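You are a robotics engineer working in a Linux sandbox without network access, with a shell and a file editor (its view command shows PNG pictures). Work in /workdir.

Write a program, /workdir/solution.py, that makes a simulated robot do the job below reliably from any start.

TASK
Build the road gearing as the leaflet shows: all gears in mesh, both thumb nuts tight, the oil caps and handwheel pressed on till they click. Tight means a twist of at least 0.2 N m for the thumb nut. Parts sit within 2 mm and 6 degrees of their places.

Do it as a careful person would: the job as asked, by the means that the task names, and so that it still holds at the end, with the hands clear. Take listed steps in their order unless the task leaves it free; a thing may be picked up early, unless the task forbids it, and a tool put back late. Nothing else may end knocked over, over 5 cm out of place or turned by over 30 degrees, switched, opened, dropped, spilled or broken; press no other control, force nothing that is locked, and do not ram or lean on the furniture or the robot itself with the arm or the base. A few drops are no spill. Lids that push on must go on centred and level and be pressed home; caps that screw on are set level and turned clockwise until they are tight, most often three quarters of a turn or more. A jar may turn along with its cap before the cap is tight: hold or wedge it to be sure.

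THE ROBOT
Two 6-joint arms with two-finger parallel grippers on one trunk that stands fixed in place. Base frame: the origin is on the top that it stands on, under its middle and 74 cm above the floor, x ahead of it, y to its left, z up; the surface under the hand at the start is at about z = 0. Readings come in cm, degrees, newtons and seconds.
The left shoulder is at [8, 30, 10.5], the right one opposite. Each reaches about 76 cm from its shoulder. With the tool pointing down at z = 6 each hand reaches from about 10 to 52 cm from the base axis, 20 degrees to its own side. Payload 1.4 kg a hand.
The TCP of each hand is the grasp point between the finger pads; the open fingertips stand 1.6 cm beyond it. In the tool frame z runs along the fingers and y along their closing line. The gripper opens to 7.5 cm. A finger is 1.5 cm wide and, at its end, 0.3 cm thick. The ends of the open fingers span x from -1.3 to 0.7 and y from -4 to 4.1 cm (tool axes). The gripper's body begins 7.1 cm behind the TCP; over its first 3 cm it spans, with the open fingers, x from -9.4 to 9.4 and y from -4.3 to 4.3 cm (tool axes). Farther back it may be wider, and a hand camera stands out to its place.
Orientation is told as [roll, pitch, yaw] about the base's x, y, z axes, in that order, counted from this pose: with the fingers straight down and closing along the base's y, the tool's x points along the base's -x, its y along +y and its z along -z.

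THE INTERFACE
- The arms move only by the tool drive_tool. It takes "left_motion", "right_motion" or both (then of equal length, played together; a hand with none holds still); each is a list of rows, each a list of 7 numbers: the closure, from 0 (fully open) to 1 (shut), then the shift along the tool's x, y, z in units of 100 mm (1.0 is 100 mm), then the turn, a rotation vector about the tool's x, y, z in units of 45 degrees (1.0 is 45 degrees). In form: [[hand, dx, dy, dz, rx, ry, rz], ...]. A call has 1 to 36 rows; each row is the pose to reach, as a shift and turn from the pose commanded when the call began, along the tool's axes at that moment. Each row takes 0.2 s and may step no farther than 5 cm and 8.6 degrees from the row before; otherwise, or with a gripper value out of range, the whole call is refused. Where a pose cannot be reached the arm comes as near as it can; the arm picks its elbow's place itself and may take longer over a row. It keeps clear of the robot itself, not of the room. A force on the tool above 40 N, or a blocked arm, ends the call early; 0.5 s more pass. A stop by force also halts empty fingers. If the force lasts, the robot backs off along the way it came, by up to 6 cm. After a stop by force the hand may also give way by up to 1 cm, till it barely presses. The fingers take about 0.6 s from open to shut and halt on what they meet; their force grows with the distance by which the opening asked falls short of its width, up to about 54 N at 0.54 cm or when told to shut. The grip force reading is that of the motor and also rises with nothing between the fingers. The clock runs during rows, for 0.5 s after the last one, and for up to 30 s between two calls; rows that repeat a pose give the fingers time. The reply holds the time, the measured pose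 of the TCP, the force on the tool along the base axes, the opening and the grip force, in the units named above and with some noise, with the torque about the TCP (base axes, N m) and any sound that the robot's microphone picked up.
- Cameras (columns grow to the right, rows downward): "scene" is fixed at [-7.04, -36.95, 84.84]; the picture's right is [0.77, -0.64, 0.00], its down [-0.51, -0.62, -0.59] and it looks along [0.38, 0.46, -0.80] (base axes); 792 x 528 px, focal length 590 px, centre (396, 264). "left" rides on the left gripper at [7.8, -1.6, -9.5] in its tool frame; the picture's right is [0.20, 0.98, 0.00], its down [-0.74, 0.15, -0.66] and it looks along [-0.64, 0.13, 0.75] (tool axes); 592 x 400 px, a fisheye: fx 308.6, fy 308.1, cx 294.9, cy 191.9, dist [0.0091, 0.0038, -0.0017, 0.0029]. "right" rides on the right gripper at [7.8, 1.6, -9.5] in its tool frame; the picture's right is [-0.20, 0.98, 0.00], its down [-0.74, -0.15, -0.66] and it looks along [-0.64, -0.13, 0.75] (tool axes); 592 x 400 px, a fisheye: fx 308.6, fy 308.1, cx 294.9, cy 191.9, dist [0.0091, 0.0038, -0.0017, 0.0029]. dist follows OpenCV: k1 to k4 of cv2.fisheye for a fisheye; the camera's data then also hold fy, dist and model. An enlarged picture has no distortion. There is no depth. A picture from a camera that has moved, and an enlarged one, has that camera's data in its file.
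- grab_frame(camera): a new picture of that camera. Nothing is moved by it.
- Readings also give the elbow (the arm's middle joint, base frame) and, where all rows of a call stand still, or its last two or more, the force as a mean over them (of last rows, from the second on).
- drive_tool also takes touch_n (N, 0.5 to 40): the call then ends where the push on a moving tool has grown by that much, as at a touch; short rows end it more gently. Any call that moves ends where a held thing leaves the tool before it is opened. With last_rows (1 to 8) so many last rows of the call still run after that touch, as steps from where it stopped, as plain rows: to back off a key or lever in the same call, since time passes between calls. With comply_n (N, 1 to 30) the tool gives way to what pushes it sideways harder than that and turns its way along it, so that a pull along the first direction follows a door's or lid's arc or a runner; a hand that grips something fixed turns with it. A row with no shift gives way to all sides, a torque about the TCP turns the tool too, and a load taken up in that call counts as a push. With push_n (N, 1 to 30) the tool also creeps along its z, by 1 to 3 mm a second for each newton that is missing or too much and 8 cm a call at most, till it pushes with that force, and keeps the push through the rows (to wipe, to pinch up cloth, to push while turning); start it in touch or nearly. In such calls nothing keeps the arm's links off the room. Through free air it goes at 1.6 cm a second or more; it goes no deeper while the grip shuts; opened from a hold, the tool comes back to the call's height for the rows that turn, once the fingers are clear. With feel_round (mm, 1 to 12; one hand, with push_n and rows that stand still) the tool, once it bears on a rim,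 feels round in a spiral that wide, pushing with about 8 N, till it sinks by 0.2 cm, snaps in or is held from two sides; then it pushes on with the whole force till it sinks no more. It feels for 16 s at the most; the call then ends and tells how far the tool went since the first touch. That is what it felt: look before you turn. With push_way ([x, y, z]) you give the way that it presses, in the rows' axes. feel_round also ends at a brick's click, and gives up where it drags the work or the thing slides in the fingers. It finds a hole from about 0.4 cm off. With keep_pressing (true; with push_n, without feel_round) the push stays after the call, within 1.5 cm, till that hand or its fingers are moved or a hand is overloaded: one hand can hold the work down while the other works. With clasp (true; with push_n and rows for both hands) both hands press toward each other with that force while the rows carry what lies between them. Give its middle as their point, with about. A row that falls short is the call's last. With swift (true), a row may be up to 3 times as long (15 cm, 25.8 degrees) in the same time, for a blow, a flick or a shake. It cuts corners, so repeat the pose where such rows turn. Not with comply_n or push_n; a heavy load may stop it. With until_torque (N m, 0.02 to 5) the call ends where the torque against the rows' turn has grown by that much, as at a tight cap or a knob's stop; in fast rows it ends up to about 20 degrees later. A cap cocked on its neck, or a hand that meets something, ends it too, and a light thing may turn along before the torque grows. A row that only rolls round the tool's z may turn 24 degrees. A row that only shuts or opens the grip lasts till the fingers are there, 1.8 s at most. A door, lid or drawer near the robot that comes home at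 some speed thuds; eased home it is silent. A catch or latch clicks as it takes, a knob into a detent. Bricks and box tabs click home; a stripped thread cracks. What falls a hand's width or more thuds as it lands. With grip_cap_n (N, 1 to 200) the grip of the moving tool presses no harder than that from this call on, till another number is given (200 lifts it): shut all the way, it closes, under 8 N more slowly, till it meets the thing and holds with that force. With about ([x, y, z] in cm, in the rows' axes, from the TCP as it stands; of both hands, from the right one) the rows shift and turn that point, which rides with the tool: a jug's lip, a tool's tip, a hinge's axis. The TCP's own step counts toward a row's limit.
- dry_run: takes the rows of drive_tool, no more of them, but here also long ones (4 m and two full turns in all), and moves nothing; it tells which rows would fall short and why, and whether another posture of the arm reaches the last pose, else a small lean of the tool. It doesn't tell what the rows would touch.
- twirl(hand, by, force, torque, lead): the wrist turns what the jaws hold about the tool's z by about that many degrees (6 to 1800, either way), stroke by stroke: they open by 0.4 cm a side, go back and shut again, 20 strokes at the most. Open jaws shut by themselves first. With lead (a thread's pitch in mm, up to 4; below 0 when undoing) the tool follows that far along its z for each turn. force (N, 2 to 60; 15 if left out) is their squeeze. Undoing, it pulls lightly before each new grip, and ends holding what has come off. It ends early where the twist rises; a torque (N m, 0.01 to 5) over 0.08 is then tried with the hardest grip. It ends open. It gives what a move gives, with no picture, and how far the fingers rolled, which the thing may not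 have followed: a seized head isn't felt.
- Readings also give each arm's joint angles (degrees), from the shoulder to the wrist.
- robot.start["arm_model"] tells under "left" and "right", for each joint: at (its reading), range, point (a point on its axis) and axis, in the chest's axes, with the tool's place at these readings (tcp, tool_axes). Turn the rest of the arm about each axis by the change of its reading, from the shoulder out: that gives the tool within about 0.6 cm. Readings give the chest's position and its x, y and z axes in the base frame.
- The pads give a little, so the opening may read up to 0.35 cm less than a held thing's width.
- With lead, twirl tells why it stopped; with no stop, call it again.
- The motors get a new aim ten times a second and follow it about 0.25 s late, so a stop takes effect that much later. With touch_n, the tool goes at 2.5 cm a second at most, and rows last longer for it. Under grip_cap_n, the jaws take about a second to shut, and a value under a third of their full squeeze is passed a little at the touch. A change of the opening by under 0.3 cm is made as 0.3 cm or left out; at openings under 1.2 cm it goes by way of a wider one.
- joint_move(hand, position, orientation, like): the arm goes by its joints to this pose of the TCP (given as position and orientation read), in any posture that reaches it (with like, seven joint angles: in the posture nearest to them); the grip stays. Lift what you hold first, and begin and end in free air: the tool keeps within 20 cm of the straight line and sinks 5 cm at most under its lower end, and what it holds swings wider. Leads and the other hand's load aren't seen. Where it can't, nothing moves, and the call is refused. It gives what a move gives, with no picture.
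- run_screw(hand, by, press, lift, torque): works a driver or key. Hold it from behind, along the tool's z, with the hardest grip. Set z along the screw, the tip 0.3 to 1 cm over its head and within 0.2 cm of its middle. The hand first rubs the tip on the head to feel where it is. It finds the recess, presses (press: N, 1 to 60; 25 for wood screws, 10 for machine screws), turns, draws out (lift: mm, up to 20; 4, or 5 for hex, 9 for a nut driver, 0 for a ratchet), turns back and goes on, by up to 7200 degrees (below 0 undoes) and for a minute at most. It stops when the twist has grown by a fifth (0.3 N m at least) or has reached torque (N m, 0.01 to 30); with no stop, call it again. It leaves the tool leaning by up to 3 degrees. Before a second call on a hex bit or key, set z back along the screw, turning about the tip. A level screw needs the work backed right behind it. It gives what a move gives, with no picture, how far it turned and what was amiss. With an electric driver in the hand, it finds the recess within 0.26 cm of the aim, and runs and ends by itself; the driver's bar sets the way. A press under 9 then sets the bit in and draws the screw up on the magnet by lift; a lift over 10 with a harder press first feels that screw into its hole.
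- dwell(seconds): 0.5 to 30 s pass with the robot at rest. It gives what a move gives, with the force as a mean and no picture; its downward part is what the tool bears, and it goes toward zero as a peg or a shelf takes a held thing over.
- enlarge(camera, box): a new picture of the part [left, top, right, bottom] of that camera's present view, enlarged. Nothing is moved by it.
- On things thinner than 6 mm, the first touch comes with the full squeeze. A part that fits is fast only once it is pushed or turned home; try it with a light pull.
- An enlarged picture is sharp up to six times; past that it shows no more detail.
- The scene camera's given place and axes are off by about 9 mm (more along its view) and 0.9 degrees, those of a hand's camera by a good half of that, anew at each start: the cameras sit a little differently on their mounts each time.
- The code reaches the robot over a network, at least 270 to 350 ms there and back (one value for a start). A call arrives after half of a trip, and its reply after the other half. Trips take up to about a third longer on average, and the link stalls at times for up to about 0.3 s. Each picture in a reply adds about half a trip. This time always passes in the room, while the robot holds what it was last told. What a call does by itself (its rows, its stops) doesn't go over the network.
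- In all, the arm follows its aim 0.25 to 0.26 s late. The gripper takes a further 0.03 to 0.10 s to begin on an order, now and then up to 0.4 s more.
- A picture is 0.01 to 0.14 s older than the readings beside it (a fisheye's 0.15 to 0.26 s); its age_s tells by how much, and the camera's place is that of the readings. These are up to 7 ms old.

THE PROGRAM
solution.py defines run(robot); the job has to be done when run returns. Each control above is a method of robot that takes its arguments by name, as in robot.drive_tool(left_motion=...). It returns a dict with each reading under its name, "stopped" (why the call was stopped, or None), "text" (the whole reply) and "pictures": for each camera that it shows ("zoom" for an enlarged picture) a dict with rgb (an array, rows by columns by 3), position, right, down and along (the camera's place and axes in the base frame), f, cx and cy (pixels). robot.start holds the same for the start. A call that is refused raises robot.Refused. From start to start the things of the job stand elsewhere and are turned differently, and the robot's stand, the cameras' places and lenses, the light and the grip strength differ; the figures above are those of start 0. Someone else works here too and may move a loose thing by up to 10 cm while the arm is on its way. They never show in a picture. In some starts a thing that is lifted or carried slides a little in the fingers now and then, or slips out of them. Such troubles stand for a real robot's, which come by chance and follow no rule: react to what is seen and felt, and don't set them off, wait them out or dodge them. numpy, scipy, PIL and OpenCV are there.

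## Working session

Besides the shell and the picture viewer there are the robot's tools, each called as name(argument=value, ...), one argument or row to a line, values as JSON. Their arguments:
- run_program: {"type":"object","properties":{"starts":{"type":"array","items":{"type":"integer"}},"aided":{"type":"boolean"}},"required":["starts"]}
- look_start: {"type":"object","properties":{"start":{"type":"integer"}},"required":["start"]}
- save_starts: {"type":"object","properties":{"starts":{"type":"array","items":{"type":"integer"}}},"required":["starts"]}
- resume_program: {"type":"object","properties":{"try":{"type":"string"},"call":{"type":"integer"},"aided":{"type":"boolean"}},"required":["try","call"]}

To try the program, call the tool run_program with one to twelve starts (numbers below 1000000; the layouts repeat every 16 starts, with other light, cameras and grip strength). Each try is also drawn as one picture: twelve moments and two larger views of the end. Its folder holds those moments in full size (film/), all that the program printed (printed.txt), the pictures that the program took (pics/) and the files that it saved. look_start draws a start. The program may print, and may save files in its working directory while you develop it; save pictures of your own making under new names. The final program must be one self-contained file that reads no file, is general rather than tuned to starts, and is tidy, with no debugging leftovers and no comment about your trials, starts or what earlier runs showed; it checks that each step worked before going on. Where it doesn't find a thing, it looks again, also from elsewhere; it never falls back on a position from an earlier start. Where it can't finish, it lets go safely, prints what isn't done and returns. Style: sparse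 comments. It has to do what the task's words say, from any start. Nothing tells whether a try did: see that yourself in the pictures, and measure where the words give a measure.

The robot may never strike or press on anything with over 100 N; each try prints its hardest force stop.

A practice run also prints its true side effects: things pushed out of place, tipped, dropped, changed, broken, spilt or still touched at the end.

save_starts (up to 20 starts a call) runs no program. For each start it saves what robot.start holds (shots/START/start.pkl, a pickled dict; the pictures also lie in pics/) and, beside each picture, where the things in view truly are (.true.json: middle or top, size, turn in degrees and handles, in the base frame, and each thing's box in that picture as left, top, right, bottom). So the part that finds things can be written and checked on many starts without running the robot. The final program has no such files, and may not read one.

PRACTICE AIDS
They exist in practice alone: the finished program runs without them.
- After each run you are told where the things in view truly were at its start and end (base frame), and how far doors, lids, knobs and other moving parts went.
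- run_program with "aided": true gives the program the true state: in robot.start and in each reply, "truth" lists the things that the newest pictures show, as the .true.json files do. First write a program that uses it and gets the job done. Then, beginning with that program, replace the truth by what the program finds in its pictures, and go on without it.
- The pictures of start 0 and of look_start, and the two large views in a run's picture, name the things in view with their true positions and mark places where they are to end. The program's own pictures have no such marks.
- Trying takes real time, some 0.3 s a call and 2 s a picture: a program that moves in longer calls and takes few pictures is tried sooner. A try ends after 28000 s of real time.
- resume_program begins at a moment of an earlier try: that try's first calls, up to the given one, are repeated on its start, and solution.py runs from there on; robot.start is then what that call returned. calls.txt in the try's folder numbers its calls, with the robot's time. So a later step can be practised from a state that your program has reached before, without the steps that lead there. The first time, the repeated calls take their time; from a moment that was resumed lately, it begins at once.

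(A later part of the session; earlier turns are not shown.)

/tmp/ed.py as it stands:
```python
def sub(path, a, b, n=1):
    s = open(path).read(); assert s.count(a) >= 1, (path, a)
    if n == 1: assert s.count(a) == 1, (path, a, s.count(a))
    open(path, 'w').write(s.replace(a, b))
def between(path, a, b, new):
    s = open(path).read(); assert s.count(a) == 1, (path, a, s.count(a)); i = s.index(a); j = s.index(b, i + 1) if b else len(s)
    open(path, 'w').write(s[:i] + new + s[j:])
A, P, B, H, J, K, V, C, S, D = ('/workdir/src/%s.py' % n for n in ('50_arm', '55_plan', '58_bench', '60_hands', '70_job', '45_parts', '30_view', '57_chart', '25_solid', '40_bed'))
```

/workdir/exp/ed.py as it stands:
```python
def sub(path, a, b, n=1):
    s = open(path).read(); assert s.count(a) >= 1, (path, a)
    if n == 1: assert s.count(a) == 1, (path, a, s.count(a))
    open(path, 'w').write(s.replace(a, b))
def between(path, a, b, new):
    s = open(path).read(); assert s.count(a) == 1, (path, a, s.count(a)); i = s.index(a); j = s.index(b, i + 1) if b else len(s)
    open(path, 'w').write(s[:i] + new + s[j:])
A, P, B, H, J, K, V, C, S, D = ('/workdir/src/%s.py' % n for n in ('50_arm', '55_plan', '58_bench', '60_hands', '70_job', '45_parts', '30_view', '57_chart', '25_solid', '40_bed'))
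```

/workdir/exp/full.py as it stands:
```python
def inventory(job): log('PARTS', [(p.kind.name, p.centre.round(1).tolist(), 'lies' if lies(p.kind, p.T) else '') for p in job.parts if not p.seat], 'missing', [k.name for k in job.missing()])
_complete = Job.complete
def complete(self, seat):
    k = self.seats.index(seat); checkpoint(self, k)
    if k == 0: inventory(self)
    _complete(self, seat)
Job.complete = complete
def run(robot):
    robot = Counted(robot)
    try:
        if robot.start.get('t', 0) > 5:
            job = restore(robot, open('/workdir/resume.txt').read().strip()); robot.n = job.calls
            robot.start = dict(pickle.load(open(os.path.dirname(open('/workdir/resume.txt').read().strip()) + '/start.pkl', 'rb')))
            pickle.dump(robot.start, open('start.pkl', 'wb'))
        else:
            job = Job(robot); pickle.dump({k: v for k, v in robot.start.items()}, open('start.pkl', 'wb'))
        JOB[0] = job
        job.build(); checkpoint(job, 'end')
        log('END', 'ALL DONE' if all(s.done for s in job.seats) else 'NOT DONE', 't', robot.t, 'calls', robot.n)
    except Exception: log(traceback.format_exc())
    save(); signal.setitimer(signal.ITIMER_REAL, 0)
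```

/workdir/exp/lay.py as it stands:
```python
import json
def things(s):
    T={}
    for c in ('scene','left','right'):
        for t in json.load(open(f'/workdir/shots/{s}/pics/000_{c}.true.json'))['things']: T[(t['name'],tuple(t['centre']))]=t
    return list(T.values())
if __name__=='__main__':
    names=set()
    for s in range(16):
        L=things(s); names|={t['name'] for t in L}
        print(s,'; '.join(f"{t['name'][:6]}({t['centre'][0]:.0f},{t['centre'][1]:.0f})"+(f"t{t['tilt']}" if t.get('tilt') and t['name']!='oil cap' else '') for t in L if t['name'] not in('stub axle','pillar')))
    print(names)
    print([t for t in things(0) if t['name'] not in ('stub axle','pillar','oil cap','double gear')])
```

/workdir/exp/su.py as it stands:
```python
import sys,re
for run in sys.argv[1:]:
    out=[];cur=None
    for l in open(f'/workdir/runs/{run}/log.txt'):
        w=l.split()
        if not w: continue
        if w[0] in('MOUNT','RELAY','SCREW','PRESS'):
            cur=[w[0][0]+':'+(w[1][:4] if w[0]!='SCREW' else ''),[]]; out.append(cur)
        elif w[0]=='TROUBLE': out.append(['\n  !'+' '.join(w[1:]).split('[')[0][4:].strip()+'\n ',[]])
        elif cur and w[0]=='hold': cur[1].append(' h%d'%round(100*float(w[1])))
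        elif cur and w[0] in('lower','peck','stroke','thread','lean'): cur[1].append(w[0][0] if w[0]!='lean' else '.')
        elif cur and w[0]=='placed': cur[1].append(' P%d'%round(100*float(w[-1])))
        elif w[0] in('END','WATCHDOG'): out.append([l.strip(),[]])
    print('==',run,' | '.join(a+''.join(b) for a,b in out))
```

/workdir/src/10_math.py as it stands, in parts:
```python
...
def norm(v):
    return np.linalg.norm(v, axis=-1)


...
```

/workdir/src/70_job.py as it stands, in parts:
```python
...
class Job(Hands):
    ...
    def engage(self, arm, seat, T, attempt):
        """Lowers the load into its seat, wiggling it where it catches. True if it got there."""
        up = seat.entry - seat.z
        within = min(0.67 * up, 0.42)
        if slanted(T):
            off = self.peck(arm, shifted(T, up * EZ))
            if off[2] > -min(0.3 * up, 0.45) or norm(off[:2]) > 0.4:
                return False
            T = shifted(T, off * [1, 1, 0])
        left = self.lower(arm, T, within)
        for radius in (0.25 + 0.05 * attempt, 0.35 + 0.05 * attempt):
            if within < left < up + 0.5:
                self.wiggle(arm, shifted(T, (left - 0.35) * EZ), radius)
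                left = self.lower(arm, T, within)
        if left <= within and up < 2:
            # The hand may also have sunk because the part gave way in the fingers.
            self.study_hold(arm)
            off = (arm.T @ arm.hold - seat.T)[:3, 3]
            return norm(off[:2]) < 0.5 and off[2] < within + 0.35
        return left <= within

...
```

```bash
cd /workdir && cat src/58_bench.py
```

```text
# ---------------------------------------------------------------- what lies on the bench

BED_MARKS = Solid([drum(1.19, 2.6, 3.6, 0, y) for y in BUSH_Y] + [drum(0.4, 2.6, STUD_TOP, 0, y) for y in STUD_Y]
                  + [drum(0.6, 2.6, 3.0, x, y) for x, y, _ in BOLTS])
BED = Solid([slab([0, 0, 0.95], [5.4, 15.8, 0.95]), slab([0, 0, 1.3], [*PLATE[:2], 1.3])]) + BED_MARKS
TABLE = Solid([slab([0, 0, -10], [200, 200, 10])])
REST = Solid([slab([0, 0, 0.15], [0.75, 10, 0.15])] + [slab([0, y, 0.6], [2, 0.7, 0.6]) for y in (-10.2, 10.2)])
LEAN = pose(spin(EY, 35 * DEG))
LEAFLET = (Solid([slab([0.5, 0, 15], [0.5, 21, 15])]).at(LEAN)
           + Solid([slab([x, 0, (x - 1.5) * 0.7], [1.5, 21, (x - 1.5) * 0.7]) for x in np.arange(4.5, 18, 3)]))


def sheet_at(z, half):
    return Solid([slab([0, 0, z], [*half[:2], 0])])


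def find_bed(view, middle, half, turns):
    """The bed's pose, roughly, where a view puts it."""
    chart = Chart(view, [*middle[:2], PLATE[2]], half, 0.5)
    area, T = chart.scan([(sheet_at(PLATE[2], PLATE), 2 * ramp(redness(chart.rgb), 0.2, 0.1) - 1)], turns)
    return T if area > 40 else None


def lies(kind, T):
    return kind is BRIDGE or abs(T[2, 2]) < 0.9


def is_long(kind, T):
    """Whether a lying part is long enough to rest on other things with one end."""
    return kind.extent > 3 and lies(kind, T)


def long_axes(kind, T):
    """Level axes with x along a lying part."""
    return spin(EZ, heading(T[:3, 1 if kind is BRIDGE else 2])) if lies(kind, T) else np.eye(3)


def reversed_pose(kind, T):
    return turned(T, apply(T, kind.middle), EZ, np.pi)


def touch_down(kind, T, way, solid):
    """Slides a part along a rising way, and tips a long one, to the lowest pose in which it rests on the solid."""
    steps, solid, best = np.arange(-3, 4, 0.05)[:, None] * way / way[2], solid.widened(-0.35), (np.inf, T)
    for drop in np.arange(-1.0, 1.01, 0.2) if is_long(kind, T) else [0.0]:
        S = turned(T, apply(T, kind.middle), long_axes(kind, T)[:, 1], drop / kind.extent)
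        clear = solid.distance(apply(S, kind.skin) + steps[:, None], 0.5).min(1) > -0.02
        if clear.any():
            best = min(best, (steps[clear.argmax(), 2] + 0.1 * abs(drop), shifted(S, steps[clear.argmax()])), key=lambda b: b[0])
    return best[1]


@functools.cache
def postures(kind):
    """Sets of poses, round the origin, in which a part may come to rest."""
    if kind is BRIDGE:
        return [yaws(3) @ pose(p=[0, -kind.middle[1], 0.6])]
    sets = [np.eye(4)[None]]
    for tilt in (101.7, 70) if kind is PINION else () if kind in (DOUBLE, FINAL, WHEEL, NUT) else (90,):
        T = pose(spin(EY, tilt * DEG)) @ pose(p=-kind.middle)
        T = shifted(T, -apply(T, kind.skin)[:, 2].min() * EZ)
        sets.append(yaws(10 if kind.height > 4 else 20, 180 if kind.two_ended else 360) @ T)
    return sets


class Bench:
    """What is known of the table: the furniture, the parts, and where it was seen to be bare."""

    def __init__(self, robot):
        self.robot, self.arms = robot, [Arm(robot, 'left'), Arm(robot, 'right')]
        self.parts, self.furniture, self.marks = [], BED, BED_MARKS
        self.decks = [(PLATE[2], sheet_at(PLATE[2], PLATE))]
        self.scene = self.block = self.rest = self.cells = self.bare = None
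        self.fence, self.last_seen, self.refuted = Solid([]), {}, []

    def things(self, *without):
        carried = [a.load for a in self.arms]
        return sum((p.kind.solid.at(p.T) for p in self.parts if p not in without and p not in carried), Solid([]))

    def ground(self, *without):
        return TABLE + self.furniture + self.things(*without)

    def solid(self, *without):
        return self.ground(*without) + self.fence

    def robot_solid(self):
        return sum((arm_solid(a) + stand_solid(a) for a in self.arms), Solid([]))

    def blocker(self, view, part=None):
        """The function that tells which world points would hide a part from a view."""
        solid, arm = self.ground(part), view.arm
        if arm is None:
            return lambda X: solid.distance(X, 0.05) < -0.05
        tool = view.T @ inv(arm.mount())
        if arm.load not in (None, part):
            solid += arm.load.kind.solid.at(tool @ arm.hold)
        return lambda X: (solid.distance(X, 0.05) < -0.05) | in_fingers(apply(inv(tool), X), arm.gap, 0.05)

    def missing(self):
        """The kinds of which too few are known. One of two look-alikes stands in for the other."""
        spare = {kind: sum(p.kind is kind for p in self.parts) - n for kind, n in KIT.items()}
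        return [kind for kind, n in spare.items() if n < 0 and n + max(spare.get(RIVAL.get(kind), 0), 0) < 0]

    def was_refuted(self, kind, T):
        return any(p.kind is kind and lies(kind, p.T) == lies(kind, T) and norm(p.centre - apply(T, kind.middle)) < 1.5 for p in self.refuted)

    def in_range(self, P):
        x, y, _ = np.moveaxis(apply(inv(self.arms[0].station), P), -1, 0)
        return (x > -1) & (x < 62) & (np.abs(y) < 53)

    def scene_view(self, X=None, margin=0.0):
        """The scene camera's picture, or an enlarged one of the points X."""
        if X is None:
            view = View(self.robot.grab_frame(camera='scene')['pictures']['scene'])
        else:
            uv, size = self.scene.project(X), np.array([self.scene.w, self.scene.h])
            pad = margin * self.scene.scale(np.mean(X, 0))
            box = [*np.clip(uv.min(0) - pad, 0, size - 30), *np.clip(uv.max(0) + pad, 30, size)]
            view = View(self.robot.enlarge(camera='scene', box=[int(b) for b in box])['pictures']['zoom'])
        if self.scene is not None:
            view.T = self.scene.T
            view.hidden = view.cover(self.robot_solid(), 0.8 * view.scale(0 * EZ))
        return view

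    def find_station(self):
        """Finds the bed, and by it where the robot and the scene camera stand in the world. False if too little of it shows."""
        self.scene = self.scene_view()
        self.scene.T, self.scene.hidden[:] = self.scene.read, 0
        rough = find_bed(self.scene, [30, 0], 45, yaws(5))
        if rough is None:
            return False
        view, fits = self.scene_view(apply(rough, grid([-6, 6], [-17, 17], [PLATE[2]]))), []
        view.hidden[:] = 0
        for turn in yaws(180, 360):
            view.T = inv(rough @ turn) @ self.scene.read
            J = np.stack([untwist(inv(view.T) @ twist(1e-4 * d) @ view.T) / 1e-4 for d in np.diag([1, 1, 0, 0, 0, 3 * DEG])], 1)
            fits.append(sight_bed(view, np.diag([1, 1, 1.5, DEG, DEG, DEG]) ** 2 + J @ J.T, [30, 20, 16, 12, 9, 7, 4, 2.5, 2], rough=16))
        fit = max(fits, key=lambda f: f.count)
        log('station', [f.support for f in fits])
        # Taken the wrong way round, the bed matches all but its bushes.
        if fit.support < 0.74:
            return False
        self.scene.T = fit.T
        bed = self.scene.read @ inv(self.scene.T)
        for arm in self.arms:
            arm.station = inv(pose(spin(EZ, heading(bed[:3, 0])), bed[:3, 3] * [1, 1, 0]))
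        return True

    def chart(self, view, middle=(0, 0, 0), half=64, step=0.25):
        """A chart of what a view shows beside the known things."""
        chart = Chart(view, middle, half, step)
        covered = chart.stamp(self.furniture, 0.35)
        chart.seen &= ~chart.stamp(self.things() + self.marks, 0.25) & self.in_range(chart.P)
        chart.sort_colours(~covered)
        chart.open = chart.seen & ~covered
        chart.shows['red'] *= ~chart.stamp(BED, 0.6)
        chart.shows['yellow'] *= np.where(covered, chart.shows['gold'], 1)
        return chart

    def find_leaflet(self):
        view, ahead = self.scene_view(), heading(self.arms[0].station[:3, 0]) / DEG
        chart = self.chart(view, apply(self.arms[0].station, [45, 0, 0]), 45, 0.4)
        paper = chart.shows['grey'] - chart.shows['bare']
        area, T = chart.scan([(Solid([slab([0, 0, 1], [0, 21, 1])]).at(LEAN), paper), (Solid([slab([-0.8, 0, 0], [0.8, 21, 0])]), -paper)],
                             yaws(2, ahead + 31, ahead - 30))
        if area > 45:
            self.furniture, self.marks = self.furniture + LEAFLET.at(T), self.marks + LEAFLET.at(T)

    def find_block(self, view, enlarged):
        """Finds the block with the axles and pillars, if most of it shows."""
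        chart = self.chart(view, 2 * EZ, 64, 0.4)
        area, T = chart.scan([(sheet_at(2, BLOCK.half), (chart.shows['wood'] - 0.5 * chart.shows['bare']) * chart.open)], yaws(4))
        if area < 40:
            return
        close = enlarged(apply(T, grid([-12.5, 12.5], [-6, 6], [0, 7])), 2.5)
        if close is None:
            return
        fit = max((locate(close, BLOCK, T @ turn, [2, 2, 0, 0, 0, 0.08], [1.5, 1.5, 0.01, 0.001, 0.001, 0.1], self.blocker(close), effort=1500)
                   for turn in yaws(180, 360)), key=lambda f: f.score)
        shown = close.shows(close.project(apply(fit.T, grid(np.linspace(-12, 12, 13), np.linspace(-6, 6, 7), [2])))).mean()
        log('block', area, fit.T[:2, 3], heading(fit.T[:3, 0]) / DEG, fit.score, 'shown', shown)
        note('block', close, None, fit)
        if fit.score > 0.3 or AXLE not in self.last_seen:
            self.last_seen[AXLE] = T[:3, 3]
        if shown > 0.75 and fit.score > 0.3:
            self.block = fit.T
            self.furniture, self.marks = self.furniture + BLOCK.solid.at(fit.T), self.marks + BLOCK.marks.at(fit.T)
            self.decks.append((2.0, sheet_at(2, BLOCK.half).at(fit.T)))
            self.parts += [Part(kind, pose(p=p)) for kind, feet in ((AXLE, BLOCK.axles), (PILLAR, BLOCK.pillars)) for p in apply(fit.T, feet)]

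    def find_rest(self, view, enlarged):
        """Finds the bridge and, near it, the wooden rest on which it comes."""
        self.find_parts(view, enlarged, [BRIDGE])
        for bridge in (p for p in self.parts if p.kind is BRIDGE):
            chart = self.chart(enlarged(bridge.centre[None], 22) or view, bridge.centre * [1, 1, 0], 22, 0.15)
            area, T = chart.scan([(REST, (chart.shows['wood'] - chart.shows['bare']) * chart.open)], yaws(3))
            self.rest = T if area > 12 else pose(long_axes(BRIDGE, bridge.T) @ spin(EZ, np.pi / 2), bridge.centre * [1, 1, 0])
            self.furniture += REST.at(self.rest)
            bridge.T = touch_down(BRIDGE, bridge.T, view.T[:3, 3] - bridge.centre, self.ground(bridge))
            log('rest', area, T[:2, 3], heading(T[:3, 0]) / DEG)

    def explore(self, view, enlarged):
        """Identifies what a view shows beside the known things, at first only the block; enlarged(points, margin) gives closer pictures."""
        kinds = () if self.block is None else KIT
        if self.block is None:
            self.find_block(view, enlarged)
        elif self.rest is None:
            self.find_rest(view, enlarged)
        self.find_parts(view, enlarged, kinds)

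    def find_parts(self, view, enlarged, kinds):
        chart = self.chart(view)
        self.cells, bare = chart.P, swell(chart.open & (chart.shows['bare'] > 0.3), 1) & chart.open
        self.bare = bare if self.bare is None else self.bare | bare
        odd = chart.seen & (sum(chart.shows[c] for c in {c for kind in kinds for c in kind.colours}) > 0.5)
        count, labels = cv2.connectedComponents(np.uint8(swell(swell(odd, -1), 2)))
        blobs = [chart.P[(labels == k) & odd] for k in range(1, count)]
        for X in sorted((X for X in blobs if 0.8 < len(X) * chart.step ** 2 < 150), key=lambda X: norm(X.mean(0)))[:25]:
            if not set(kinds) & set(self.missing()):
                break
            middle = (X.min(0) + X.max(0)) / 2
            half = max(norm(X - middle).max() + 3, 7)
            close = enlarged(middle[None], half)
            for _ in range(0 if close is None else 4):
                part = self.identify(close, X, middle, half, kinds)
                if part is None:
                    break
                self.parts.append(part)

    def identify(self, view, X, middle, half, kinds):
        """The part that best explains what is still unknown near the table points X, or None."""
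        chart = self.chart(view, middle, half, 0.1)
        blob = np.zeros((chart.n, chart.n), bool)
        blob[tuple(np.clip((X - chart.P[0, 0])[:, 1::-1] / chart.step + 0.5, 0, chart.n - 1).astype(int).T)] = True
        blob, eye = swell(blob, 8) & chart.seen, view.T[:3, 3]
        odd = blob & (sum(chart.shows[c] for c in ('red', 'green', 'yellow', 'grey')) > 0.5)
        level = next((z for z, top in self.decks if (chart.stamp(top) & odd).sum() > 0.85 * odd.sum()), 0.0)
        kinds = [k for k in kinds if k not in (AXLE, PILLAR) or k in self.missing()]
        matches = {k: np.max([chart.shows[c] for c in k.colours], 0) * blob for k in kinds}
        plain, guesses = chart.shows['bare'] * chart.open, []

        def likeness(kind, T):
            """How well the part's outline at T holds its colours in and keeps them out."""
            inner, whole = chart.stamp(kind.matt.at(T)), chart.stamp(kind.solid.at(T), 0.1)
            if not inner.any() or view.shows(view.project(chart.P[inner])).mean() < 0.8:
                return 0.0
            lit = matches[kind] * (1 - chart.shows['yellow'] + chart.shows['gold']).clip(0, 1)
            return float(((matches[kind] - plain)[inner].sum() - 1.5 * lit[swell(whole, 5) & ~whole].sum()) / inner.sum())
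        for kind in (k for k in kinds if matches[k].sum() * chart.step ** 2 > 0.7):
            for turns in postures(kind):
                area, T = chart.scan([(kind.matt, matches[kind] - plain)], turns)
                guesses.append((likeness(kind, T) + 0.1 * np.log(max(area, 0.1)), shifted(T, (eye - T[:3, 3]) * level / eye[2]), kind))
        guesses = sorted((g for g in guesses if g[0] > 0.3 and (view.arm or not self.was_refuted(g[2], g[1]))), key=lambda g: -g[0])[:6]
        best, merit = None, 0.55
        for weight, T, kind in (g for g in guesses if g[0] > guesses[0][0] - 0.4):
            fit = self.fit_loose(view, kind, T, (0.4, 0.1), self.blocker(view), True)
            worth = fit.score + 0.5 * likeness(kind, fit.T) - 0.12 * (kind is not PINION and lies(kind, T) != (kind in (CAP, BRIDGE)))
            log('    guess', kind.name, 'lies' if lies(kind, T) else '', weight, fit.score, worth)
            note('guess', view, kind, fit)
            if fit.score > 0.28 and worth > merit and self.things().distance(apply(fit.T, kind.middle)) > 0:
                best, merit = Part(kind, fit.T), worth
        if best and (is_long(best.kind, best.T) or self.furniture.distance(apply(best.T, best.kind.skin)).min() < -0.6):
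            best.T = touch_down(best.kind, best.T, eye - best.centre, self.ground())
        log('  found', best and best.kind.name, best.centre if best else middle, merit)
        note('identify', chart, best, guesses)
        return best

    def fit_loose(self, view, kind, T, reach, blocked, unsure=False):
        """Fits a loose part within reach (level, plumb) of T; if its posture is unsure, also reversed and leaning."""
        level, plumb = reach
        starts, span, doubt = [T], [level, level, 0, 0, 0, 0], [level, level, plumb, 0.01, 0.01, 0.001]
        axes, centre = long_axes(kind, T), apply(T, kind.middle)
        if kind is BRIDGE:
            span[5], doubt[2:] = 0.05, [0.5, 0.25, 0.04, 0.1]
            starts += [turned(T, centre, axes[:, 0], roll) for roll in (-0.4, 0.4) if unsure]
        elif lies(kind, T):
            span[5], doubt[5] = 0.2, 0.2
            if is_long(kind, T):
                span[4], doubt[2], doubt[4] = 0.2 * unsure, 0.3, 0.15
        if unsure and lies(kind, T) and not kind.two_ended:
            starts += [reversed_pose(kind, S) for S in starts]
        return max((locate(view, kind, S, span, doubt, blocked, axes) for S in starts), key=lambda f: f.score)
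```

```bash
cd /workdir && grep -E "touch|peck|lower" /tmp/mock_11.txt | head -6 | cut -c1-140; echo; for r in 022_start6 022_start7 022_start10 022_start0; do echo $r; grep -E -B1 -A2 "peck" runs/$r/log.txt | grep -E "touch|peck|lower" | head -12 | cut -c1-130; done
```

```text
  touch [-0.01, 0.0, -0.21] [0.1, -0.1, 0.8]
  peck [0.03, -0.4, -1.21] [0.1, -0.1, 0.8]
  touch [0.0, 0.0, -0.2] [0.1, -0.1, 0.8]
  peck [0.04, -0.4, -1.2] [0.1, -0.1, 0.8]
  touch [0.0, 0.0, -0.2] [0.1, -0.1, 0.8]
  peck [0.05, -0.4, -1.19] [0.1, -0.1, 0.8]

022_start6
  touch [-0.07, -0.07, -0.2] [0.9, 0.5, -0.6]
  peck [0.15, 0.04, -0.96] [-0.3, -0.8, -1.1]
  lower [0.06, -0.05, 0.03] F [-0.3, 0.8, -0.3] M [0.05, -0.03, 0.02]
022_start7
  touch [-0.01, -0.03, 0.12] [0.3, -0.2, 0.9]
  peck [0.03, -0.01, 0.06] [-0.1, -0.2, 2.8]
  touch [-0.02, -0.04, 0.15] [-0.1, -0.2, 1.9]
  peck [-0.03, -0.04, 0.1] [0.9, 0.4, 3.3]
  touch [0.05, -0.02, 0.18] [1.2, -0.1, 2.6]
  peck [0.12, 0.05, 0.14] [-0.8, -2.1, 2.8]
  touch [0.01, -0.16, 0.08] [-0.5, -1.5, 1.3]
  peck [0.11, -0.02, 0.02] [-0.2, -1.5, 3.0]
  touch [-0.02, 0.07, 0.03] [-0.9, 0.4, 1.1]
  peck [-0.09, 0.16, -0.31] [0.0, -0.2, 2.2]
  touch [0.1, 0.0, 0.05] [0.5, 0.3, 1.9]
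  peck [0.07, -0.01, 0.02] [-0.4, -0.1, 4.1]
022_start10
  touch [0.0, -0.05, 0.12] [-0.9, 0.1, 2.0]
  peck [0.06, -0.02, 0.08] [0.3, -0.3, 3.4]
  touch [0.03, -0.08, 0.12] [0.1, -0.6, 2.0]
  peck [0.03, -0.09, 0.07] [-0.2, -0.1, 4.1]
  touch [-0.03, -0.11, 0.07] [0.3, -0.3, 1.4]
  peck [0.01, -0.13, 0.04] [0.3, -0.2, 2.8]
  touch [0.05, 0.03, -0.02] [-1.9, 0.5, 1.4]
  peck [-0.01, 0.07, -0.11] [-2.7, 1.5, 2.7]
  touch [-0.01, -0.04, 0.06] [-0.3, 1.0, 2.6]
  peck [-0.01, -0.09, -0.01] [0.1, -0.4, 3.7]
  touch [0.07, -0.09, 0.23] [-0.2, -0.6, 0.9]
  peck [0.03, -0.13, 0.19] [-1.1, -0.9, 4.9]
022_start0
  touch [0.03, -0.02, -0.18] [-0.9, -0.4, 0.9]
  peck [-0.02, -0.16, -0.34] [-1.1, -2.7, 1.4]
  lower [0.05, -0.15, 0.19] F [-0.9, -0.9, 1.9] M [-0.02, 0.03, 0.0]
  touch [0.03, -0.04, -0.14] [-0.3, -0.5, 0.0]
  peck [0.02, -0.05, -0.33] [-0.8, -0.8, 2.8]
  lower [0.0, 0.02, 0.27] F [0.2, -0.2, 0.9] M [-0.04, 0.03, 0.01]
  lower [-0.03, 0.09, 0.26] F [0.1, -0.6, 2.4] M [-0.07, -0.01, 0.0]
  touch [0.05, -0.09, 0.0] [0.1, -0.3, 0.5]
  peck [0.1, -0.06, -0.37] [1.1, 0.0, 3.3]
  lower [0.05, -0.15, 0.2] F [1.3, 0.3, 1.0] M [0.05, -0.05, 0.0]
```

```bash
cd /workdir && ./py - <<'EOF'
from ed import *
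sub(J,"norm(off[:2]) > 0.4:\n                return False","norm(off[:2]) > 0.3 - 0.3 * off[2]:\n                return False")
EOF
./mk exp/full.py && timeout 200 ./py exp/t1.py 11 15 | cut -c1-200; rm -f resume.txt; cp -r src bak/src_e
```

```text
== start 11 20
relays 3
RESCUE 0.0 oil cap opening 2.4 width 1.7
END ALL DONE t 1459.0 calls 630
== start 15 18
relays 2
END ALL DONE t 1458.3 calls 623
```

run_program(
  starts=[7,6,10,3],
)

```text
start 7: the program ran to its end; ended at 1808 s after 854 calls; force stops 0; side effects: none; picture: runs/023_start7/film.png
truly, at the start (base frame, cm): stub axle middle [34.5, -11.8, 3.7], turned -90.0 degrees; stub axle middle [34.5, -16.0, 3.7], turned -90.0 degrees; stub axle middle [34.5, -20.2, 3.7], turned -90.0 degrees; pinion shaft middle [20.7, -29.1, 4.1], turned 114.0 degrees; short spacer middle [45.1, -1.6, 0.5], turned -45.0 degrees; tall spacer middle [27.4, 28.4, 1.0], turned 154.0 degrees; double gear middle [20.5, 40.9, 1.6], turned -89.0 degrees; double gear middle [31.3, 38.7, 1.6], turned -123.0 degrees; final drive gear middle [44.9, 30.2, 1.1], turned -80.0 degrees; bearing bridge middle [36.5, 9.4, 1.9], turned -90.0 degrees; pillar middle [28.5, -12.5, 4.6], turned -90.0 degrees; pillar middle [28.5, -19.5, 4.6], turned -90.0 degrees; thumb nut middle [46.1, 13.8, 0.7], turned 121.0 degrees; thumb nut middle [40.5, -0.7, 0.7], turned 80.0 degrees; oil cap middle [43.6, 7.2, 0.9], turned -26.0 degrees; oil cap middle [42.9, 0.0, 0.8], turned -24.0 degrees
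truly, at the end (base frame, cm): pinion shaft middle [25.5, 17.7, 6.2], turned 121.0 degrees; double gear middle [25.5, 12.6, 5.2], turned 166.0 degrees; double gear middle [25.5, 7.5, 6.2], turned 148.0 degrees; final drive gear middle [25.5, 2.4, 6.7], turned -38.0 degrees; bearing bridge middle [25.5, 9.4, 8.5], turned -90.0 degrees; pillar middle [25.5, 22.0, 5.2], turned -30.0 degrees; pillar middle [25.5, -3.2, 5.2], turned 60.0 degrees; thumb nut middle [25.5, 22.0, 9.3], turned 162.0 degrees; thumb nut middle [25.5, -3.2, 9.3], turned -118.0 degrees; oil cap middle [25.5, 12.6, 9.7], turned -169.0 degrees; oil cap middle [25.5, 7.5, 9.7], turned -169.0 degrees; oil cap middle [25.5, 2.3, 9.7], turned 38.0 degrees; handwheel middle [25.5, 17.7, 10.1], turned -69.0 degrees; flywheel middle [26.5, 63.6, 6.1], turned 90.0 degrees; spoke middle [22.6, -60.0, 1.8], turned -90.0 degrees; spoke middle [19.0, -60.0, 1.8], turned -90.0 degrees

start 6: the program ran to its end; ended at 1347 s after 647 calls; force stops 0; side effects: none; picture: runs/023_start6/film.png
truly, at the start (base frame, cm): stub axle middle [34.5, -21.8, 3.7], turned -90.0 degrees; stub axle middle [34.5, -26.0, 3.7], turned -90.0 degrees; stub axle middle [34.5, -30.2, 3.7], turned -90.0 degrees; pinion shaft middle [11.6, -14.7, 1.3], turned 71.0 degrees; short spacer middle [43.5, 4.1, 0.5], turned -10.0 degrees; tall spacer middle [15.7, -10.2, 1.0], turned -113.0 degrees; double gear middle [20.1, 29.1, 1.6], turned 71.0 degrees; double gear middle [30.8, 33.4, 1.6], turned -10.0 degrees; final drive gear middle [42.4, 24.6, 1.1], turned -100.0 degrees; bearing bridge middle [34.5, 4.3, 1.6], turned 81.0 degrees; pillar middle [28.5, -22.5, 4.6], turned -90.0 degrees; pillar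 middle [28.5, -29.5, 4.6], turned -90.0 degrees; thumb nut middle [7.1, 7.0, 0.7], turned 60.0 degrees; thumb nut middle [45.9, -6.0, 0.7], turned -87.0 degrees; oil cap middle [34.9, -17.5, 0.9], turned -152.0 degrees; oil cap middle [53.5, -24.6, 0.9], turned -14.0 degrees
truly, at the end (base frame, cm): stub axle middle [25.5, -2.6, 5.3], turned 45.0 degrees; stub axle middle [25.5, 2.6, 5.3], turned 0.0 degrees; stub axle middle [34.5, -30.3, 3.7], turned -87.0 degrees; pinion shaft middle [25.5, 7.7, 6.2], turned 120.0 degrees; short spacer middle [43.5, 4.1, 0.5], turned -10.0 degrees; tall spacer middle [15.7, -10.2, 1.0], turned -113.0 degrees; double gear middle [20.1, 29.1, 1.6], turned 71.0 degrees; double gear middle [30.8, 33.4, 1.6], turned -10.0 degrees; final drive gear middle [42.4, 24.6, 1.1], turned -100.0 degrees; bearing bridge middle [34.5, 4.3, 1.6], turned 81.0 degrees; pillar middle [28.5, -22.5, 4.6], turned -90.0 degrees; pillar middle [28.5, -29.5, 4.6], turned -90.0 degrees; thumb nut middle [7.1, 7.0, 0.7], turned 60.0 degrees; thumb nut middle [45.9, -6.0, 0.7], turned -87.0 degrees; oil cap middle [34.9, -17.5, 0.9], turned -152.0 degrees; oil cap middle [53.5, -24.6, 0.9], turned -14.0 degrees
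Stopped, as the stub axle is not to be found. Not done: stub axle, short spacer, tall spacer, double gear, double gear, final drive gear, pillar, pillar, bearing bridge, thumb nut, thumb nut, handwheel, oil cap, oil cap, oil cap

start 10: the program ran to its end; ended at 1777 s after 882 calls; force stops 0; side effects: none; picture: runs/023_start10/film.png
truly, at the start (base frame, cm): stub axle middle [34.5, -11.8, 3.7], turned -90.0 degrees; stub axle middle [34.5, -16.0, 3.7], turned -90.0 degrees; stub axle middle [34.5, -20.2, 3.7], turned -90.0 degrees; pinion shaft middle [11.3, 5.8, 4.1], turned -82.0 degrees; short spacer middle [42.9, 7.8, 0.5], turned 126.0 degrees; tall spacer middle [38.4, -8.1, 1.0], turned -52.0 degrees; double gear middle [34.3, 37.8, 1.6], turned 131.0 degrees; double gear middle [10.2, 15.2, 1.6], turned 111.0 degrees; final drive gear middle [44.2, 26.1, 1.1], turned -83.0 degrees; bearing bridge middle [44.9, 6.1, 1.2], turned -96.0 degrees; pillar middle [28.5, -12.5, 4.6], turned -90.0 degrees; pillar middle [28.5, -19.5, 4.6], turned -90.0 degrees; thumb nut middle [54.2, -17.7, 0.7], turned -78.0 degrees; oil cap middle [34.1, -7.0, 0.9], turned -79.0 degrees; oil cap middle [28.7, -8.4, 0.9], turned 164.0 degrees; handwheel middle [40.1, -18.2, 2.9], turned -105.0 degrees
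truly, at the end (base frame, cm): pinion shaft middle [25.5, 17.7, 6.2], turned -121.0 degrees; tall spacer middle [25.5, 2.3, 4.6], turned 23.0 degrees; double gear middle [25.6, 12.5, 5.2], turned 157.0 degrees; double gear middle [25.5, 7.4, 6.2], turned -16.0 degrees; final drive gear middle [25.5, 2.3, 6.7], turned -70.0 degrees; bearing bridge middle [25.5, 9.4, 8.5], turned -90.0 degrees; pillar middle [25.5, 22.0, 5.2], turned -30.0 degrees; pillar middle [25.5, -3.2, 5.2], turned 60.0 degrees; thumb nut middle [25.5, 22.0, 9.3], turned 76.0 degrees; thumb nut middle [25.5, -3.2, 9.3], turned 77.0 degrees; oil cap middle [25.5, 7.4, 9.7], turned -79.0 degrees; oil cap middle [25.5, 12.5, 9.7], turned 169.0 degrees; oil cap middle [25.5, 2.3, 9.7], turned 59.0 degrees; handwheel middle [25.5, 17.7, 10.1], turned -31.0 degrees; flywheel middle [26.5, 63.6, 6.1], turned 90.0 degrees; spoke middle [22.6, -60.0, 1.8], turned -90.0 degrees

start 3: the program ran to its end; ended at 2103 s after 981 calls; force stops 0; side effects: gears cup1 is still touched; picture: runs/023_start3/film.png
truly, at the start (base frame, cm): stub axle middle [34.5, -11.8, 3.7], turned -90.0 degrees; stub axle middle [34.5, -16.0, 3.7], turned -90.0 degrees; stub axle middle [34.5, -20.2, 3.7], turned -90.0 degrees; pinion shaft middle [43.9, 9.8, 4.1], turned 146.0 degrees; short spacer middle [8.8, 11.2, 0.5], turned 35.0 degrees; tall spacer middle [24.3, 30.1, 1.0], turned 127.0 degrees; double gear middle [14.5, 39.1, 1.6], turned 175.0 degrees; double gear middle [41.4, 34.1, 1.6], turned -156.0 degrees; final drive gear middle [15.8, 21.0, 1.1], turned -41.0 degrees; bearing bridge middle [36.5, 9.4, 1.9], turned -90.0 degrees; pillar middle [28.5, -12.5, 4.6], turned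 -90.0 degrees; pillar middle [28.5, -19.5, 4.6], turned -90.0 degrees; thumb nut middle [49.7, -20.5, 0.7], turned 109.0 degrees; thumb nut middle [12.0, -1.6, 0.7], turned 132.0 degrees; oil cap middle [46.5, -2.4, 0.9], turned 166.0 degrees; oil cap middle [34.7, -28.8, 0.9], turned 101.0 degrees
truly, at the end (base frame, cm): stub axle middle [25.5, 2.3, 5.3], turned -79.0 degrees; stub axle middle [25.5, 7.4, 5.3], turned 169.0 degrees; pinion shaft middle [25.5, 17.7, 6.2], turned 133.0 degrees; double gear middle [25.6, 12.6, 5.2], turned 21.0 degrees; double gear middle [25.5, 7.5, 6.2], turned 117.0 degrees; final drive gear middle [25.5, 2.3, 6.7], turned -100.0 degrees; bearing bridge middle [25.5, 9.4, 8.5], turned -90.0 degrees; pillar middle [25.6, 22.0, 5.2], turned -30.0 degrees; pillar middle [25.5, -3.2, 5.2], turned -15.0 degrees; thumb nut middle [25.5, -3.2, 9.3], turned -93.0 degrees; thumb nut middle [25.5, 22.0, 9.3], turned -164.0 degrees; oil cap middle [25.5, 12.5, 9.7], turned -33.0 degrees; oil cap middle [25.0, 7.3, 11.7], turned 15.0 degrees; oil cap middle [47.8, -14.7, 0.8], turned 21.0 degrees; handwheel middle [25.5, 17.7, 10.1], turned 29.0 degrees; flywheel middle [26.5, 63.6, 6.1], turned 90.0 degrees
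Stopped, as there is no place for the oil cap. Not done: oil cap, oil cap
```

```bash
cd /workdir; ./py exp/su.py 023_start7 023_start6 023_start10 023_start3 | cut -c1-600; ./lg 023_start6 3 70 170
```

```text
== 023_start7 M:pini | M:pini h61l h63 P64 | M:stub h60l h62 P62 | M:stub h64l h62 P63 | M:stub h62l h63 P66 | M:shor h73l P62 | M:tall h66l P63 | M:doub h62l P65 | M:doub h65l P65 | M:fina h54l P61 | M:pill h59l P62 | M:pill h62l P67 | M:bear h48ll P49 | M:thum h61lt P64 | S:sssssssss P69 | M:thum h64lt P67 | S:ssssssssss P70 | M:hand h58lll h56 P64 | P:hand... P60 | M:oil h75pl h73 P67 | P:oil.... P69 | M:oil h74pl h71 P71 | P:oil..... P69 | R:oil h64ll | M:oil h72pl h72 P69 | P:oil.... P68 | END ALL DONE t 1808.0 calls 854
== 023_start6 R:pini h55l | M:pini h67pl h67 P68 | M:stub | 
  !stub axle slipped out of the fingers
  | M:stub h61l h51 P56 | M:stub h60l h59 P65 | M:stub | 
  !stub axle is not where it was
  | 
  !stub axle is not to be found
  | 
  !stub axle is not where it was
  | 
  !stub axle is not where it was
  | 
  !stub axle is not to be found
  | 
  !stub axle is not where it was
  | 
  !stub axle is not to be found
  | END NOT DONE t 1346.7 calls 647
== 023_start10 M:pini h58l h64 P66 | M:stub h59l h58 P65 | M:stub h64l h59 P64 | M:stub h60l h60 P64 | M:shor | R:shor h67ll | M:shor h59l P59 | M:tall h65l P65 | M:doub h65l P67 | M:doub h64l P63 | M:fina h57l P55 | M:pill h61l P62 | M:pill h64l P67 | M:bear h49l P50 | M:thum h60lt P63 | S:sssssssss P66 | M:thum h64lt P70 | S:sssssssss P67 | M:hand h59l h58 P64 | P:hand.... P56 | M:oil h69pl h75 P73 | P:oil..... P65 | R:oil h60ll | M:oil h70pl h70 P68 | P:oil..... P66 | R:oil h57l | M:oil h72pl h71 P67 | P:oil..... P69 | END ALL DONE t 1776.6 calls 882
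== 023_start3 M:pini h63l h63 P65 | M:stub h66l h61 P64 | M:stub h61l h65 P66 | M:stub h60l h56 P59 | M:shor h66l P59 | M:tall h63l P62 | M:doub | 
  !double gear slipped out of the fingers
  | M:doub h68l P64 | 
  !double gear is not where it was
  | M:doub | 
  !double gear is not where it was
  | M:doub P67 | 
  !double gear slipped out of the fingers
  | M:fina h53l P53 | M:pill h60l P62 | M:pill h59l P67 | M:bear h46l P51 | M:thum h58lt P61 | S:ssssssss P67 | M:thum h61lt P70 | S:sssssssssss P69 | M:hand h57ll h56 P64 | P:hand... P60 | 
  !oil cap is not where it was
  | M:oil | 
  !oil cap slipped out of the fingers
  | R:oil h54ll | M:oil h66pl h68 P68 | P:oil..... P68 | R:oil | 
  !oil cap slipped out of the fingers
  | 
  !oil cap is not to be found
  | 
  !oil cap is not where it was
  | 
  !oil cap is not to be found
  | M:oil h41 | 
  !oil cap has shifted too far in the fingers
  | 
  !e is no place for the oil cap
  | 
  !e is no place for the oil cap
  | 
  !e is no place for the oil cap
  | END NOT DONE t 2102.9 calls 981
CHECKPOINT 3 call 273 t 520.9 real 406
#137   found stub axle [8.56, -29.82, 5.26] 0.57
  found None [9.88, -30.88, 0.0] 0.55
MOUNT stub axle -7.15 right cost 0.0 from [8.56, -29.82, 5.26] to [0.0, -7.15, 2.0] slant [0.02, 0.0] t 525.0
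#139   look [0.29] [-0.42, 0.47, -0.14]
TROUBLE the stub axle is not where it was  ['advance:2236', 'fetch:2024', 'recheck:1762']
#140   found None [-11.5, -9.88, 0.0] 0.55
  found None [-6.0, -15.62, 0.0] 0.55
  found None [8.0, -29.0, 0.0] 0.55
  found None [12.0, -28.38, 0.0] 0.55
  found None [-23.62, -21.12, 0.0] 0.55
  found None [-23.62, -36.75, 0.0] 0.55
  found None [12.5, -35.62, 0.0] 0.55
sweep [6.0, -33.25, 0.0] ['stub axle', 'oil cap']
#148   found None [13.0, -28.62, 0.0] 0.55
  found None [10.88, -29.88, 0.0] 0.55
  found oil cap [26.26, -24.48, 0.86] 0.7
  found None [26.75, -24.38, 0.0] 0.55
  found None [-23.25, -38.75, 0.0] 0.55
sweep [-10.0, -50.5, 0.0] ['stub axle']
#155 sweep [-24.0, -15.25, 0.0] ['stub axle']
#156   found None [2.12, -36.62, 0.0] 0.55
  found None [-8.0, -51.25, 0.0] 0.55
  found None [-23.75, -52.25, 0.0] 0.55
sweep [7.75, 3.0, 0.0] ['stub axle']
#163 sweep [2.75, -17.25, 0.0] ['stub axle']
#164 sweep [21.0, -26.5, 0.0] ['stub axle']
#165   found None [6.12, -30.12, 0.0] 0.55
sweep [-0.25, 19.5, 0.0] ['stub axle']
#172 sweep [10.5, 14.0, 0.0] ['stub axle']
#173 sweep [-23.75, -34.0, 0.0] ['stub axle']
#174   found None [-20.0, -40.38, 0.0] 0.55
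sweep [21.25, -6.75, 0.0] ['stub axle']
#175   found None [34.0, -28.38, 0.0] 0.55
sweep [-9.0, 36.75, 0.0] ['stub axle']
#177   found None [-22.88, 23.5, 0.0] 0.55
  found None [17.12, 43.88, 0.0] 0.55
sweep [-25.25, 35.25, 0.0] ['stub axle']
#178   found None [-1.62, 34.75, 0.0] 0.55
  found None [-23.62, 25.75, 0.0] 0.55
  found None [-7.0, 36.12, 0.0] 0.55
  found None [-3.0, 40.5, 0.0] 0.55
  found None [6.25, 41.5, 0.0] 0.55
  found None [12.12, 46.62, 0.0] 0.55
sweep [-22.25, 45.5, 0.0] ['stub axle']
#179   found None [-23.5, 36.5, 0.0] 0.55
  found None [-26.12, -47.25, 0.0] 0.55
sweep [7.75, 2.5, 0.0] ['stub axle']
#180   found None [33.38, 27.38, 0.0] 0.55
TROUBLE the stub axle is not to be found  ['advance:2227']
#182   found None [7.62, -31.25, 0.0] 0.55
  found None [-23.38, -22.88, 0.0] 0.55
  found None [-23.62, -36.62, 0.0] 0.55
  found None [12.5, -35.62, 0.0] 0.55
sweep [6.0, -33.25, 0.0] ['stub axle']
#186   found None [12.88, -28.12, 0.0] 0.55
  found None [10.88, -29.75, 0.0] 0.55
  found None [-23.5, -38.0, 0.0] 0.55
sweep [-9.75, -50.5, 0.0] ['stub axle']
#187 sweep [-24.25, -15.5, 0.0] ['stub axle']
#188   found None [2.38, -36.75, 0.0] 0.55
  found None [-8.25, -51.12, 0.0] 0.55
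  found None [-23.62, -52.0, 0.0] 0.55
sweep [7.75, 3.0, 0.0] ['stub axle']
#199 sweep [2.75, -17.25, 0.0] ['stub axle']
#200 sweep [21.0, -26.5, 0.0] ['stub axle']
#201   found None [6.0, -30.25, 0.0] 0.55
sweep [-0.25, 19.5, 0.0] ['stub axle']
#208 sweep [10.5, 14.0, 0.0] ['stub axle']
#209 sweep [-23.75, -34.0, 0.0] ['stub axle']
```

```bash
cd /workdir && ./lg 023_start6 1 42 170
```

```text
CHECKPOINT 1 call 188 t 387.2 real 293
MOUNT stub axle 3.04 right cost 0.06 from [9.05, -29.61, 3.65] to [0.0, 3.04, 2.0] slant [6.0, 6.0] t 387.2
#119   look [0.57] [-0.4, -0.41, -0.28]
  descent [-0.14, 0.05, 0.03] F [0.1, -1.2, -0.1]
  gap 1.11 of 1.2 force 26.2 [0.4, -0.6, 0.0]
  stopped: stopped in row 6 (right hand): the held thing left the tool; the commanded pose is now the measured one [-1.4, -0.5, -1.3]
TROUBLE the stub axle slipped out of the fingers  ['advance:2236', 'fetch:2051', 'lift:977', 'trace:966', 'follow:948', 'play:943', 'drive:927']
MOUNT stub axle 3.04 right cost 0.06 from [9.04, -25.41, 3.65] to [0.0, 3.04, 2.0] slant [6.0, 6.0] t 412.1
#120   look [0.58] [-0.36, -0.22, -0.3]
  descent [0.15, -0.02, 0.0] F [1.2, -0.3, 0.2]
  gap 1.11 of 1.2 force 27.6 [0.2, 0.9, 0.1]
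  bed 304 0.84
  sight [-0.09, -0.07, -0.08] [0.18, -0.37, 0.21]
#121 #122   hold 0.61 foot [-0.06, -0.02, 0.1] turn [0.31, -0.79, -0.03]
  bed 295 0.82
  sight [-0.01, 0.0, -0.09] [0.13, -0.31, -0.03]
#123   at [[-0.15, 0.07, -0.02]]
  bed 300 0.84
  sight [-0.07, -0.03, -0.07] [0.16, -0.33, 0.06]
#124   at [[0.05, -0.13, -0.24]]
  bed 302 0.84
  sight [-0.05, -0.04, -0.07] [0.14, -0.36, 0.07]
#125   at [[-0.06, -0.07, -0.09]]
  lower [-0.01, -0.01, 0.01] F [1.3, 0.3, 3.0] M [-0.08, -0.02, -0.01]
#126   hold 0.51 foot [0.01, 0.01, 0.02] turn [-0.18, 0.26, 0.02]
  bed 305 0.83
  sight [-0.04, 0.01, -0.09] [0.13, -0.4, 0.0]
#127 #128   placed [0.04, -0.01, 0.03] tilt 0.38 0.56
CHECKPOINT 2 call 240 t 468.9 real 363
MOUNT stub axle -2.05 right cost 0.0 from [9.03, -21.21, 3.65] to [0.0, -2.05, 2.0] slant [0.0, 0.0] t 468.9
#129   look [0.58] [-0.18, -0.41, -0.37]
  descent [0.07, 0.0, 0.08] F [0.8, -0.5, -0.6]
  gap 1.11 of 1.2 force 28.3 [-0.6, -0.1, 0.2]
  bed 172 0.8
  sight [0.06, 0.02, -0.08] [0.22, 0.4, 0.11]
#130 #131   hold 0.6 foot [0.14, 0.02, -0.04] turn [0.0, 0.55, 0.0]
  bed 170 0.78
  sight [-0.02, 0.03, -0.09] [0.21, 0.32, -0.04]
#132   at [[-0.07, 0.07, -0.03]]
  bed 165 0.77
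  sight [0.0, 0.02, -0.05] [0.22, 0.3, -0.05]
#133   at [[0.03, 0.07, -0.04]]
```

```bash
cd /workdir && ./lg 023_start3 6 80 150 | grep -v "found None" | grep -v " bed " | head -70; cat show; cat exp/z1.py
```

```text
CHECKPOINT 6 call 234 t 444.2 real 367
MOUNT double gear 3.04 left cost 0.06 from [15.86, 24.53, 1.54] to [0.0, 3.04, 3.6] slant [5.65, 6.0] t 444.2
#148   look [0.68, 0.54] [-0.18, 0.24, -0.32]
  descent [0.07, 0.04, 0.06] F [-0.1, 0.7, 0.6]
  gap 1.95 of 2 force 28.0 [-0.3, 0.8, 0.4]
  stopped: stopped in row 13 (left hand): the held thing left the tool; the commanded pose is now the measured one [2.8, -0.7, 1.1]
TROUBLE the double gear slipped out of the fingers  ['advance:2239', 'insert:2253', 'go:1583', 'travel:957', 'follow:948', 'play:943', 'drive:927']
MOUNT double gear 3.04 left cost 1.97 from [-11.35, 29.82, 1.48] to [0.0, 3.04, 3.6] slant [13.17, 12.0] t 474.7
#149   look [0.65, 0.55] [-0.07, -0.04, 0.04]
  descent [0.0, 0.04, 0.07] F [-0.5, 1.2, 0.6]
  gap 1.95 of 2 force 27.8 [0.0, 1.0, 0.9]
  sight [-0.07, -0.05, 0.02] [0.18, 0.26, 0.1]
#150 #151   hold 0.68 foot [0.04, -0.01, -0.08] turn [0.29, 0.65, 0.04]
  sight [-0.03, -0.04, 0.03] [0.25, 0.37, 0.1]
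#152   at [[-0.04, -0.04, 0.17]]
  lower [0.18, 0.14, -0.07] F [-1.9, 0.4, 0.3] M [0.01, 0.03, -0.02]
  sight [-0.02, -0.08, -0.02] [0.22, 0.44, 0.0]
#153 #154   placed [0.07, 0.0, -0.11] tilt 0.88 0.64
CHECKPOINT 7 call 272 t 516.5 real 428
#155   found final drive gear [7.6, 8.88, 3.65] 0.63
#161   look [0.66, 0.6] [-0.14, 0.06, 0.11]
#162   look [0.46, 0.42] [-0.38, 0.27, -0.34]
#163   look [0.67, 0.6] [-0.26, 0.19, 0.05]
#164   look [0.4, 0.36] [0.02, 0.02, -0.32]
#165   look [0.67, 0.58] [0.02, 0.0, 0.0]
#166   look [0.45, 0.39] [-0.07, -0.02, -0.43]
#167   look [0.67, 0.57] [0.0, 0.01, -0.06]
#168   look [0.45, 0.41] [0.06, 0.01, -0.37]
#169   look [0.67, 0.57] [0.0, -0.01, -0.05]
#170   look [0.45, 0.36] [-0.02, 0.0, -0.41]
#171   look [0.67, 0.56] [0.01, 0.01, -0.07]
#172   look [0.44, 0.37] [0.01, -0.01, -0.31]
#173   look [0.66, 0.57] [-0.01, -0.01, -0.05]
#174   look [0.42, 0.36] [0.0, -0.03, -0.34]
#175   look [0.67, 0.58] [0.0, -0.02, -0.08]
#176   look [0.46, 0.42] [0.0, 0.04, -0.4]
#177   look [0.66, 0.57] [0.01, 0.04, -0.07]
#178   look [0.43, 0.43] [-0.01, 0.01, -0.36]
#179   look [0.67, 0.58] [0.01, -0.02, -0.08]
#180   look [0.47, 0.37] [-0.03, -0.03, -0.41]
#181   look [0.66, 0.58] [-0.02, 0.0, -0.08]
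#182   look [0.44, 0.4] [0.03, -0.03, -0.32]
#183   look [0.67, 0.58] [0.03, 0.06, -0.08]
#184   look [0.45, 0.39] [0.01, 0.02, -0.4]
#185   look [0.67, 0.57] [-0.01, -0.04, -0.06]
#186   look [0.45, 0.37] [-0.01, -0.01, -0.37]
#187   look [0.67, 0.57] [0.0, 0.01, -0.06]
#188   look [0.45, 0.38] [0.0, 0.02, -0.43]
#189   look [0.67, 0.59] [-0.01, -0.02, -0.07]
#190   look [0.42, 0.43] [0.03, -0.01, -0.33]
#191   look [0.67, 0.57] [0.04, 0.03, -0.07]
#192   look [0.41, 0.38] [0.0, -0.01, -0.33]
#193   look [0.67, 0.58] [-0.01, -0.01, -0.04]
#194   look [0.33, 0.37] [0.0, 0.02, 0.23]
TROUBLE the double gear is not where it was  ['advance:2223', 'inspect:1778', 'recheck:1762']
#195   found double gear [7.2, 9.17, 4.18] 0.73
MOUNT double gear -2.05 left cost 0.06 from [7.2, 9.17, 4.18] to [0.0, -2.05, 4.6] slant [6.22, 6.0] t 680.7
#198   look [0.31, 0.19] [0.31, -0.05, -0.17]
TROUBLE the double gear is not where it was  ['advance:2236', 'fetch:2024', 'recheck:1762']
#199   found double gear [7.07, 9.28, 4.17] 0.64
MOUNT double gear -2.05 left cost 0.06 from [7.07, 9.28, 4.17] to [0.0, -2.05, 4.6] slant [5.94, 6.0] t 690.1
#205   look [0.32, 0.21] [0.51, -0.08, -0.19]
  descent [-0.05, 0.0, -0.12] F [0.8, 0.1, -0.3]
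  gap 1.95 of 2 force 26.0 [-1.0, -0.4, 0.5]
  stopped: stopped in row 11 (left hand): the held thing left the tool; the commanded pose is now the measured one [0.3, -0.2, -1.0]
TROUBLE the double gear slipped out of the fingers  ['advance:2239', 'insert:2253', 'go:1583', 'travel:957', 'follow:948', 'play:943', 'drive:927']
  sight [0.1, 0.06, 0.0] [-0.16, 0.12, -0.17]
#206 #207   placed [0.01, -0.01, -0.23] tilt 0.59 0.67
CHECKPOINT 8 call 366 t 717.1 real 576
MOUNT final drive gear -7.15 left cost 1.83 from [-10.07, 11.68, 1.18] to [0.0, -7.15, 5.6] slant [6.37, 6.0] t 717.1
#!/bin/bash
# ./show RUNDIR "1 2 3" [cols] [size]
cd /workdir; ./py -c "
from dev import *
show('/workdir/runs/$1',[int(x) for x in '$2'.split()],'a',${3:-4},${4:-440})"
import sys
from dev import *
def crop(d, half=1.6, size=640, T=None, dots=True):
    v=view_of(d); kind=KINDS_BY_NAME[d['kind']]; T=d['fit'] if T is None else T
    c=apply(T,kind.middle); uv=v.project(c); r=half*v.scale(c); z=size/(2*r)
    M=np.array([[z,0,size/2-z*uv[0]],[0,z,size/2-z*uv[1]]])
    im=cv2.warpAffine(np.clip(v.img,0,255).astype(np.uint8),M,(size,size),flags=cv2.INTER_CUBIC)
    if dots:
        for u in v.project(apply(T,outline_of(kind,v)(T).X)): cv2.circle(im,tuple(int(x*8) for x in M@[*u,1]),10,(0,255,255),-1,cv2.LINE_AA,3)
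    return im
if __name__=='__main__':
    L=load('/workdir/runs/'+sys.argv[1]); ids=[int(x) for x in sys.argv[2].split()]
    sheet([crop(L[i],float(sys.argv[3]) if len(sys.argv)>3 else 1.6,int(sys.argv[4]) if len(sys.argv)>4 else 520) for i in ids],3,'a',None,[str(i) for i in ids])
```

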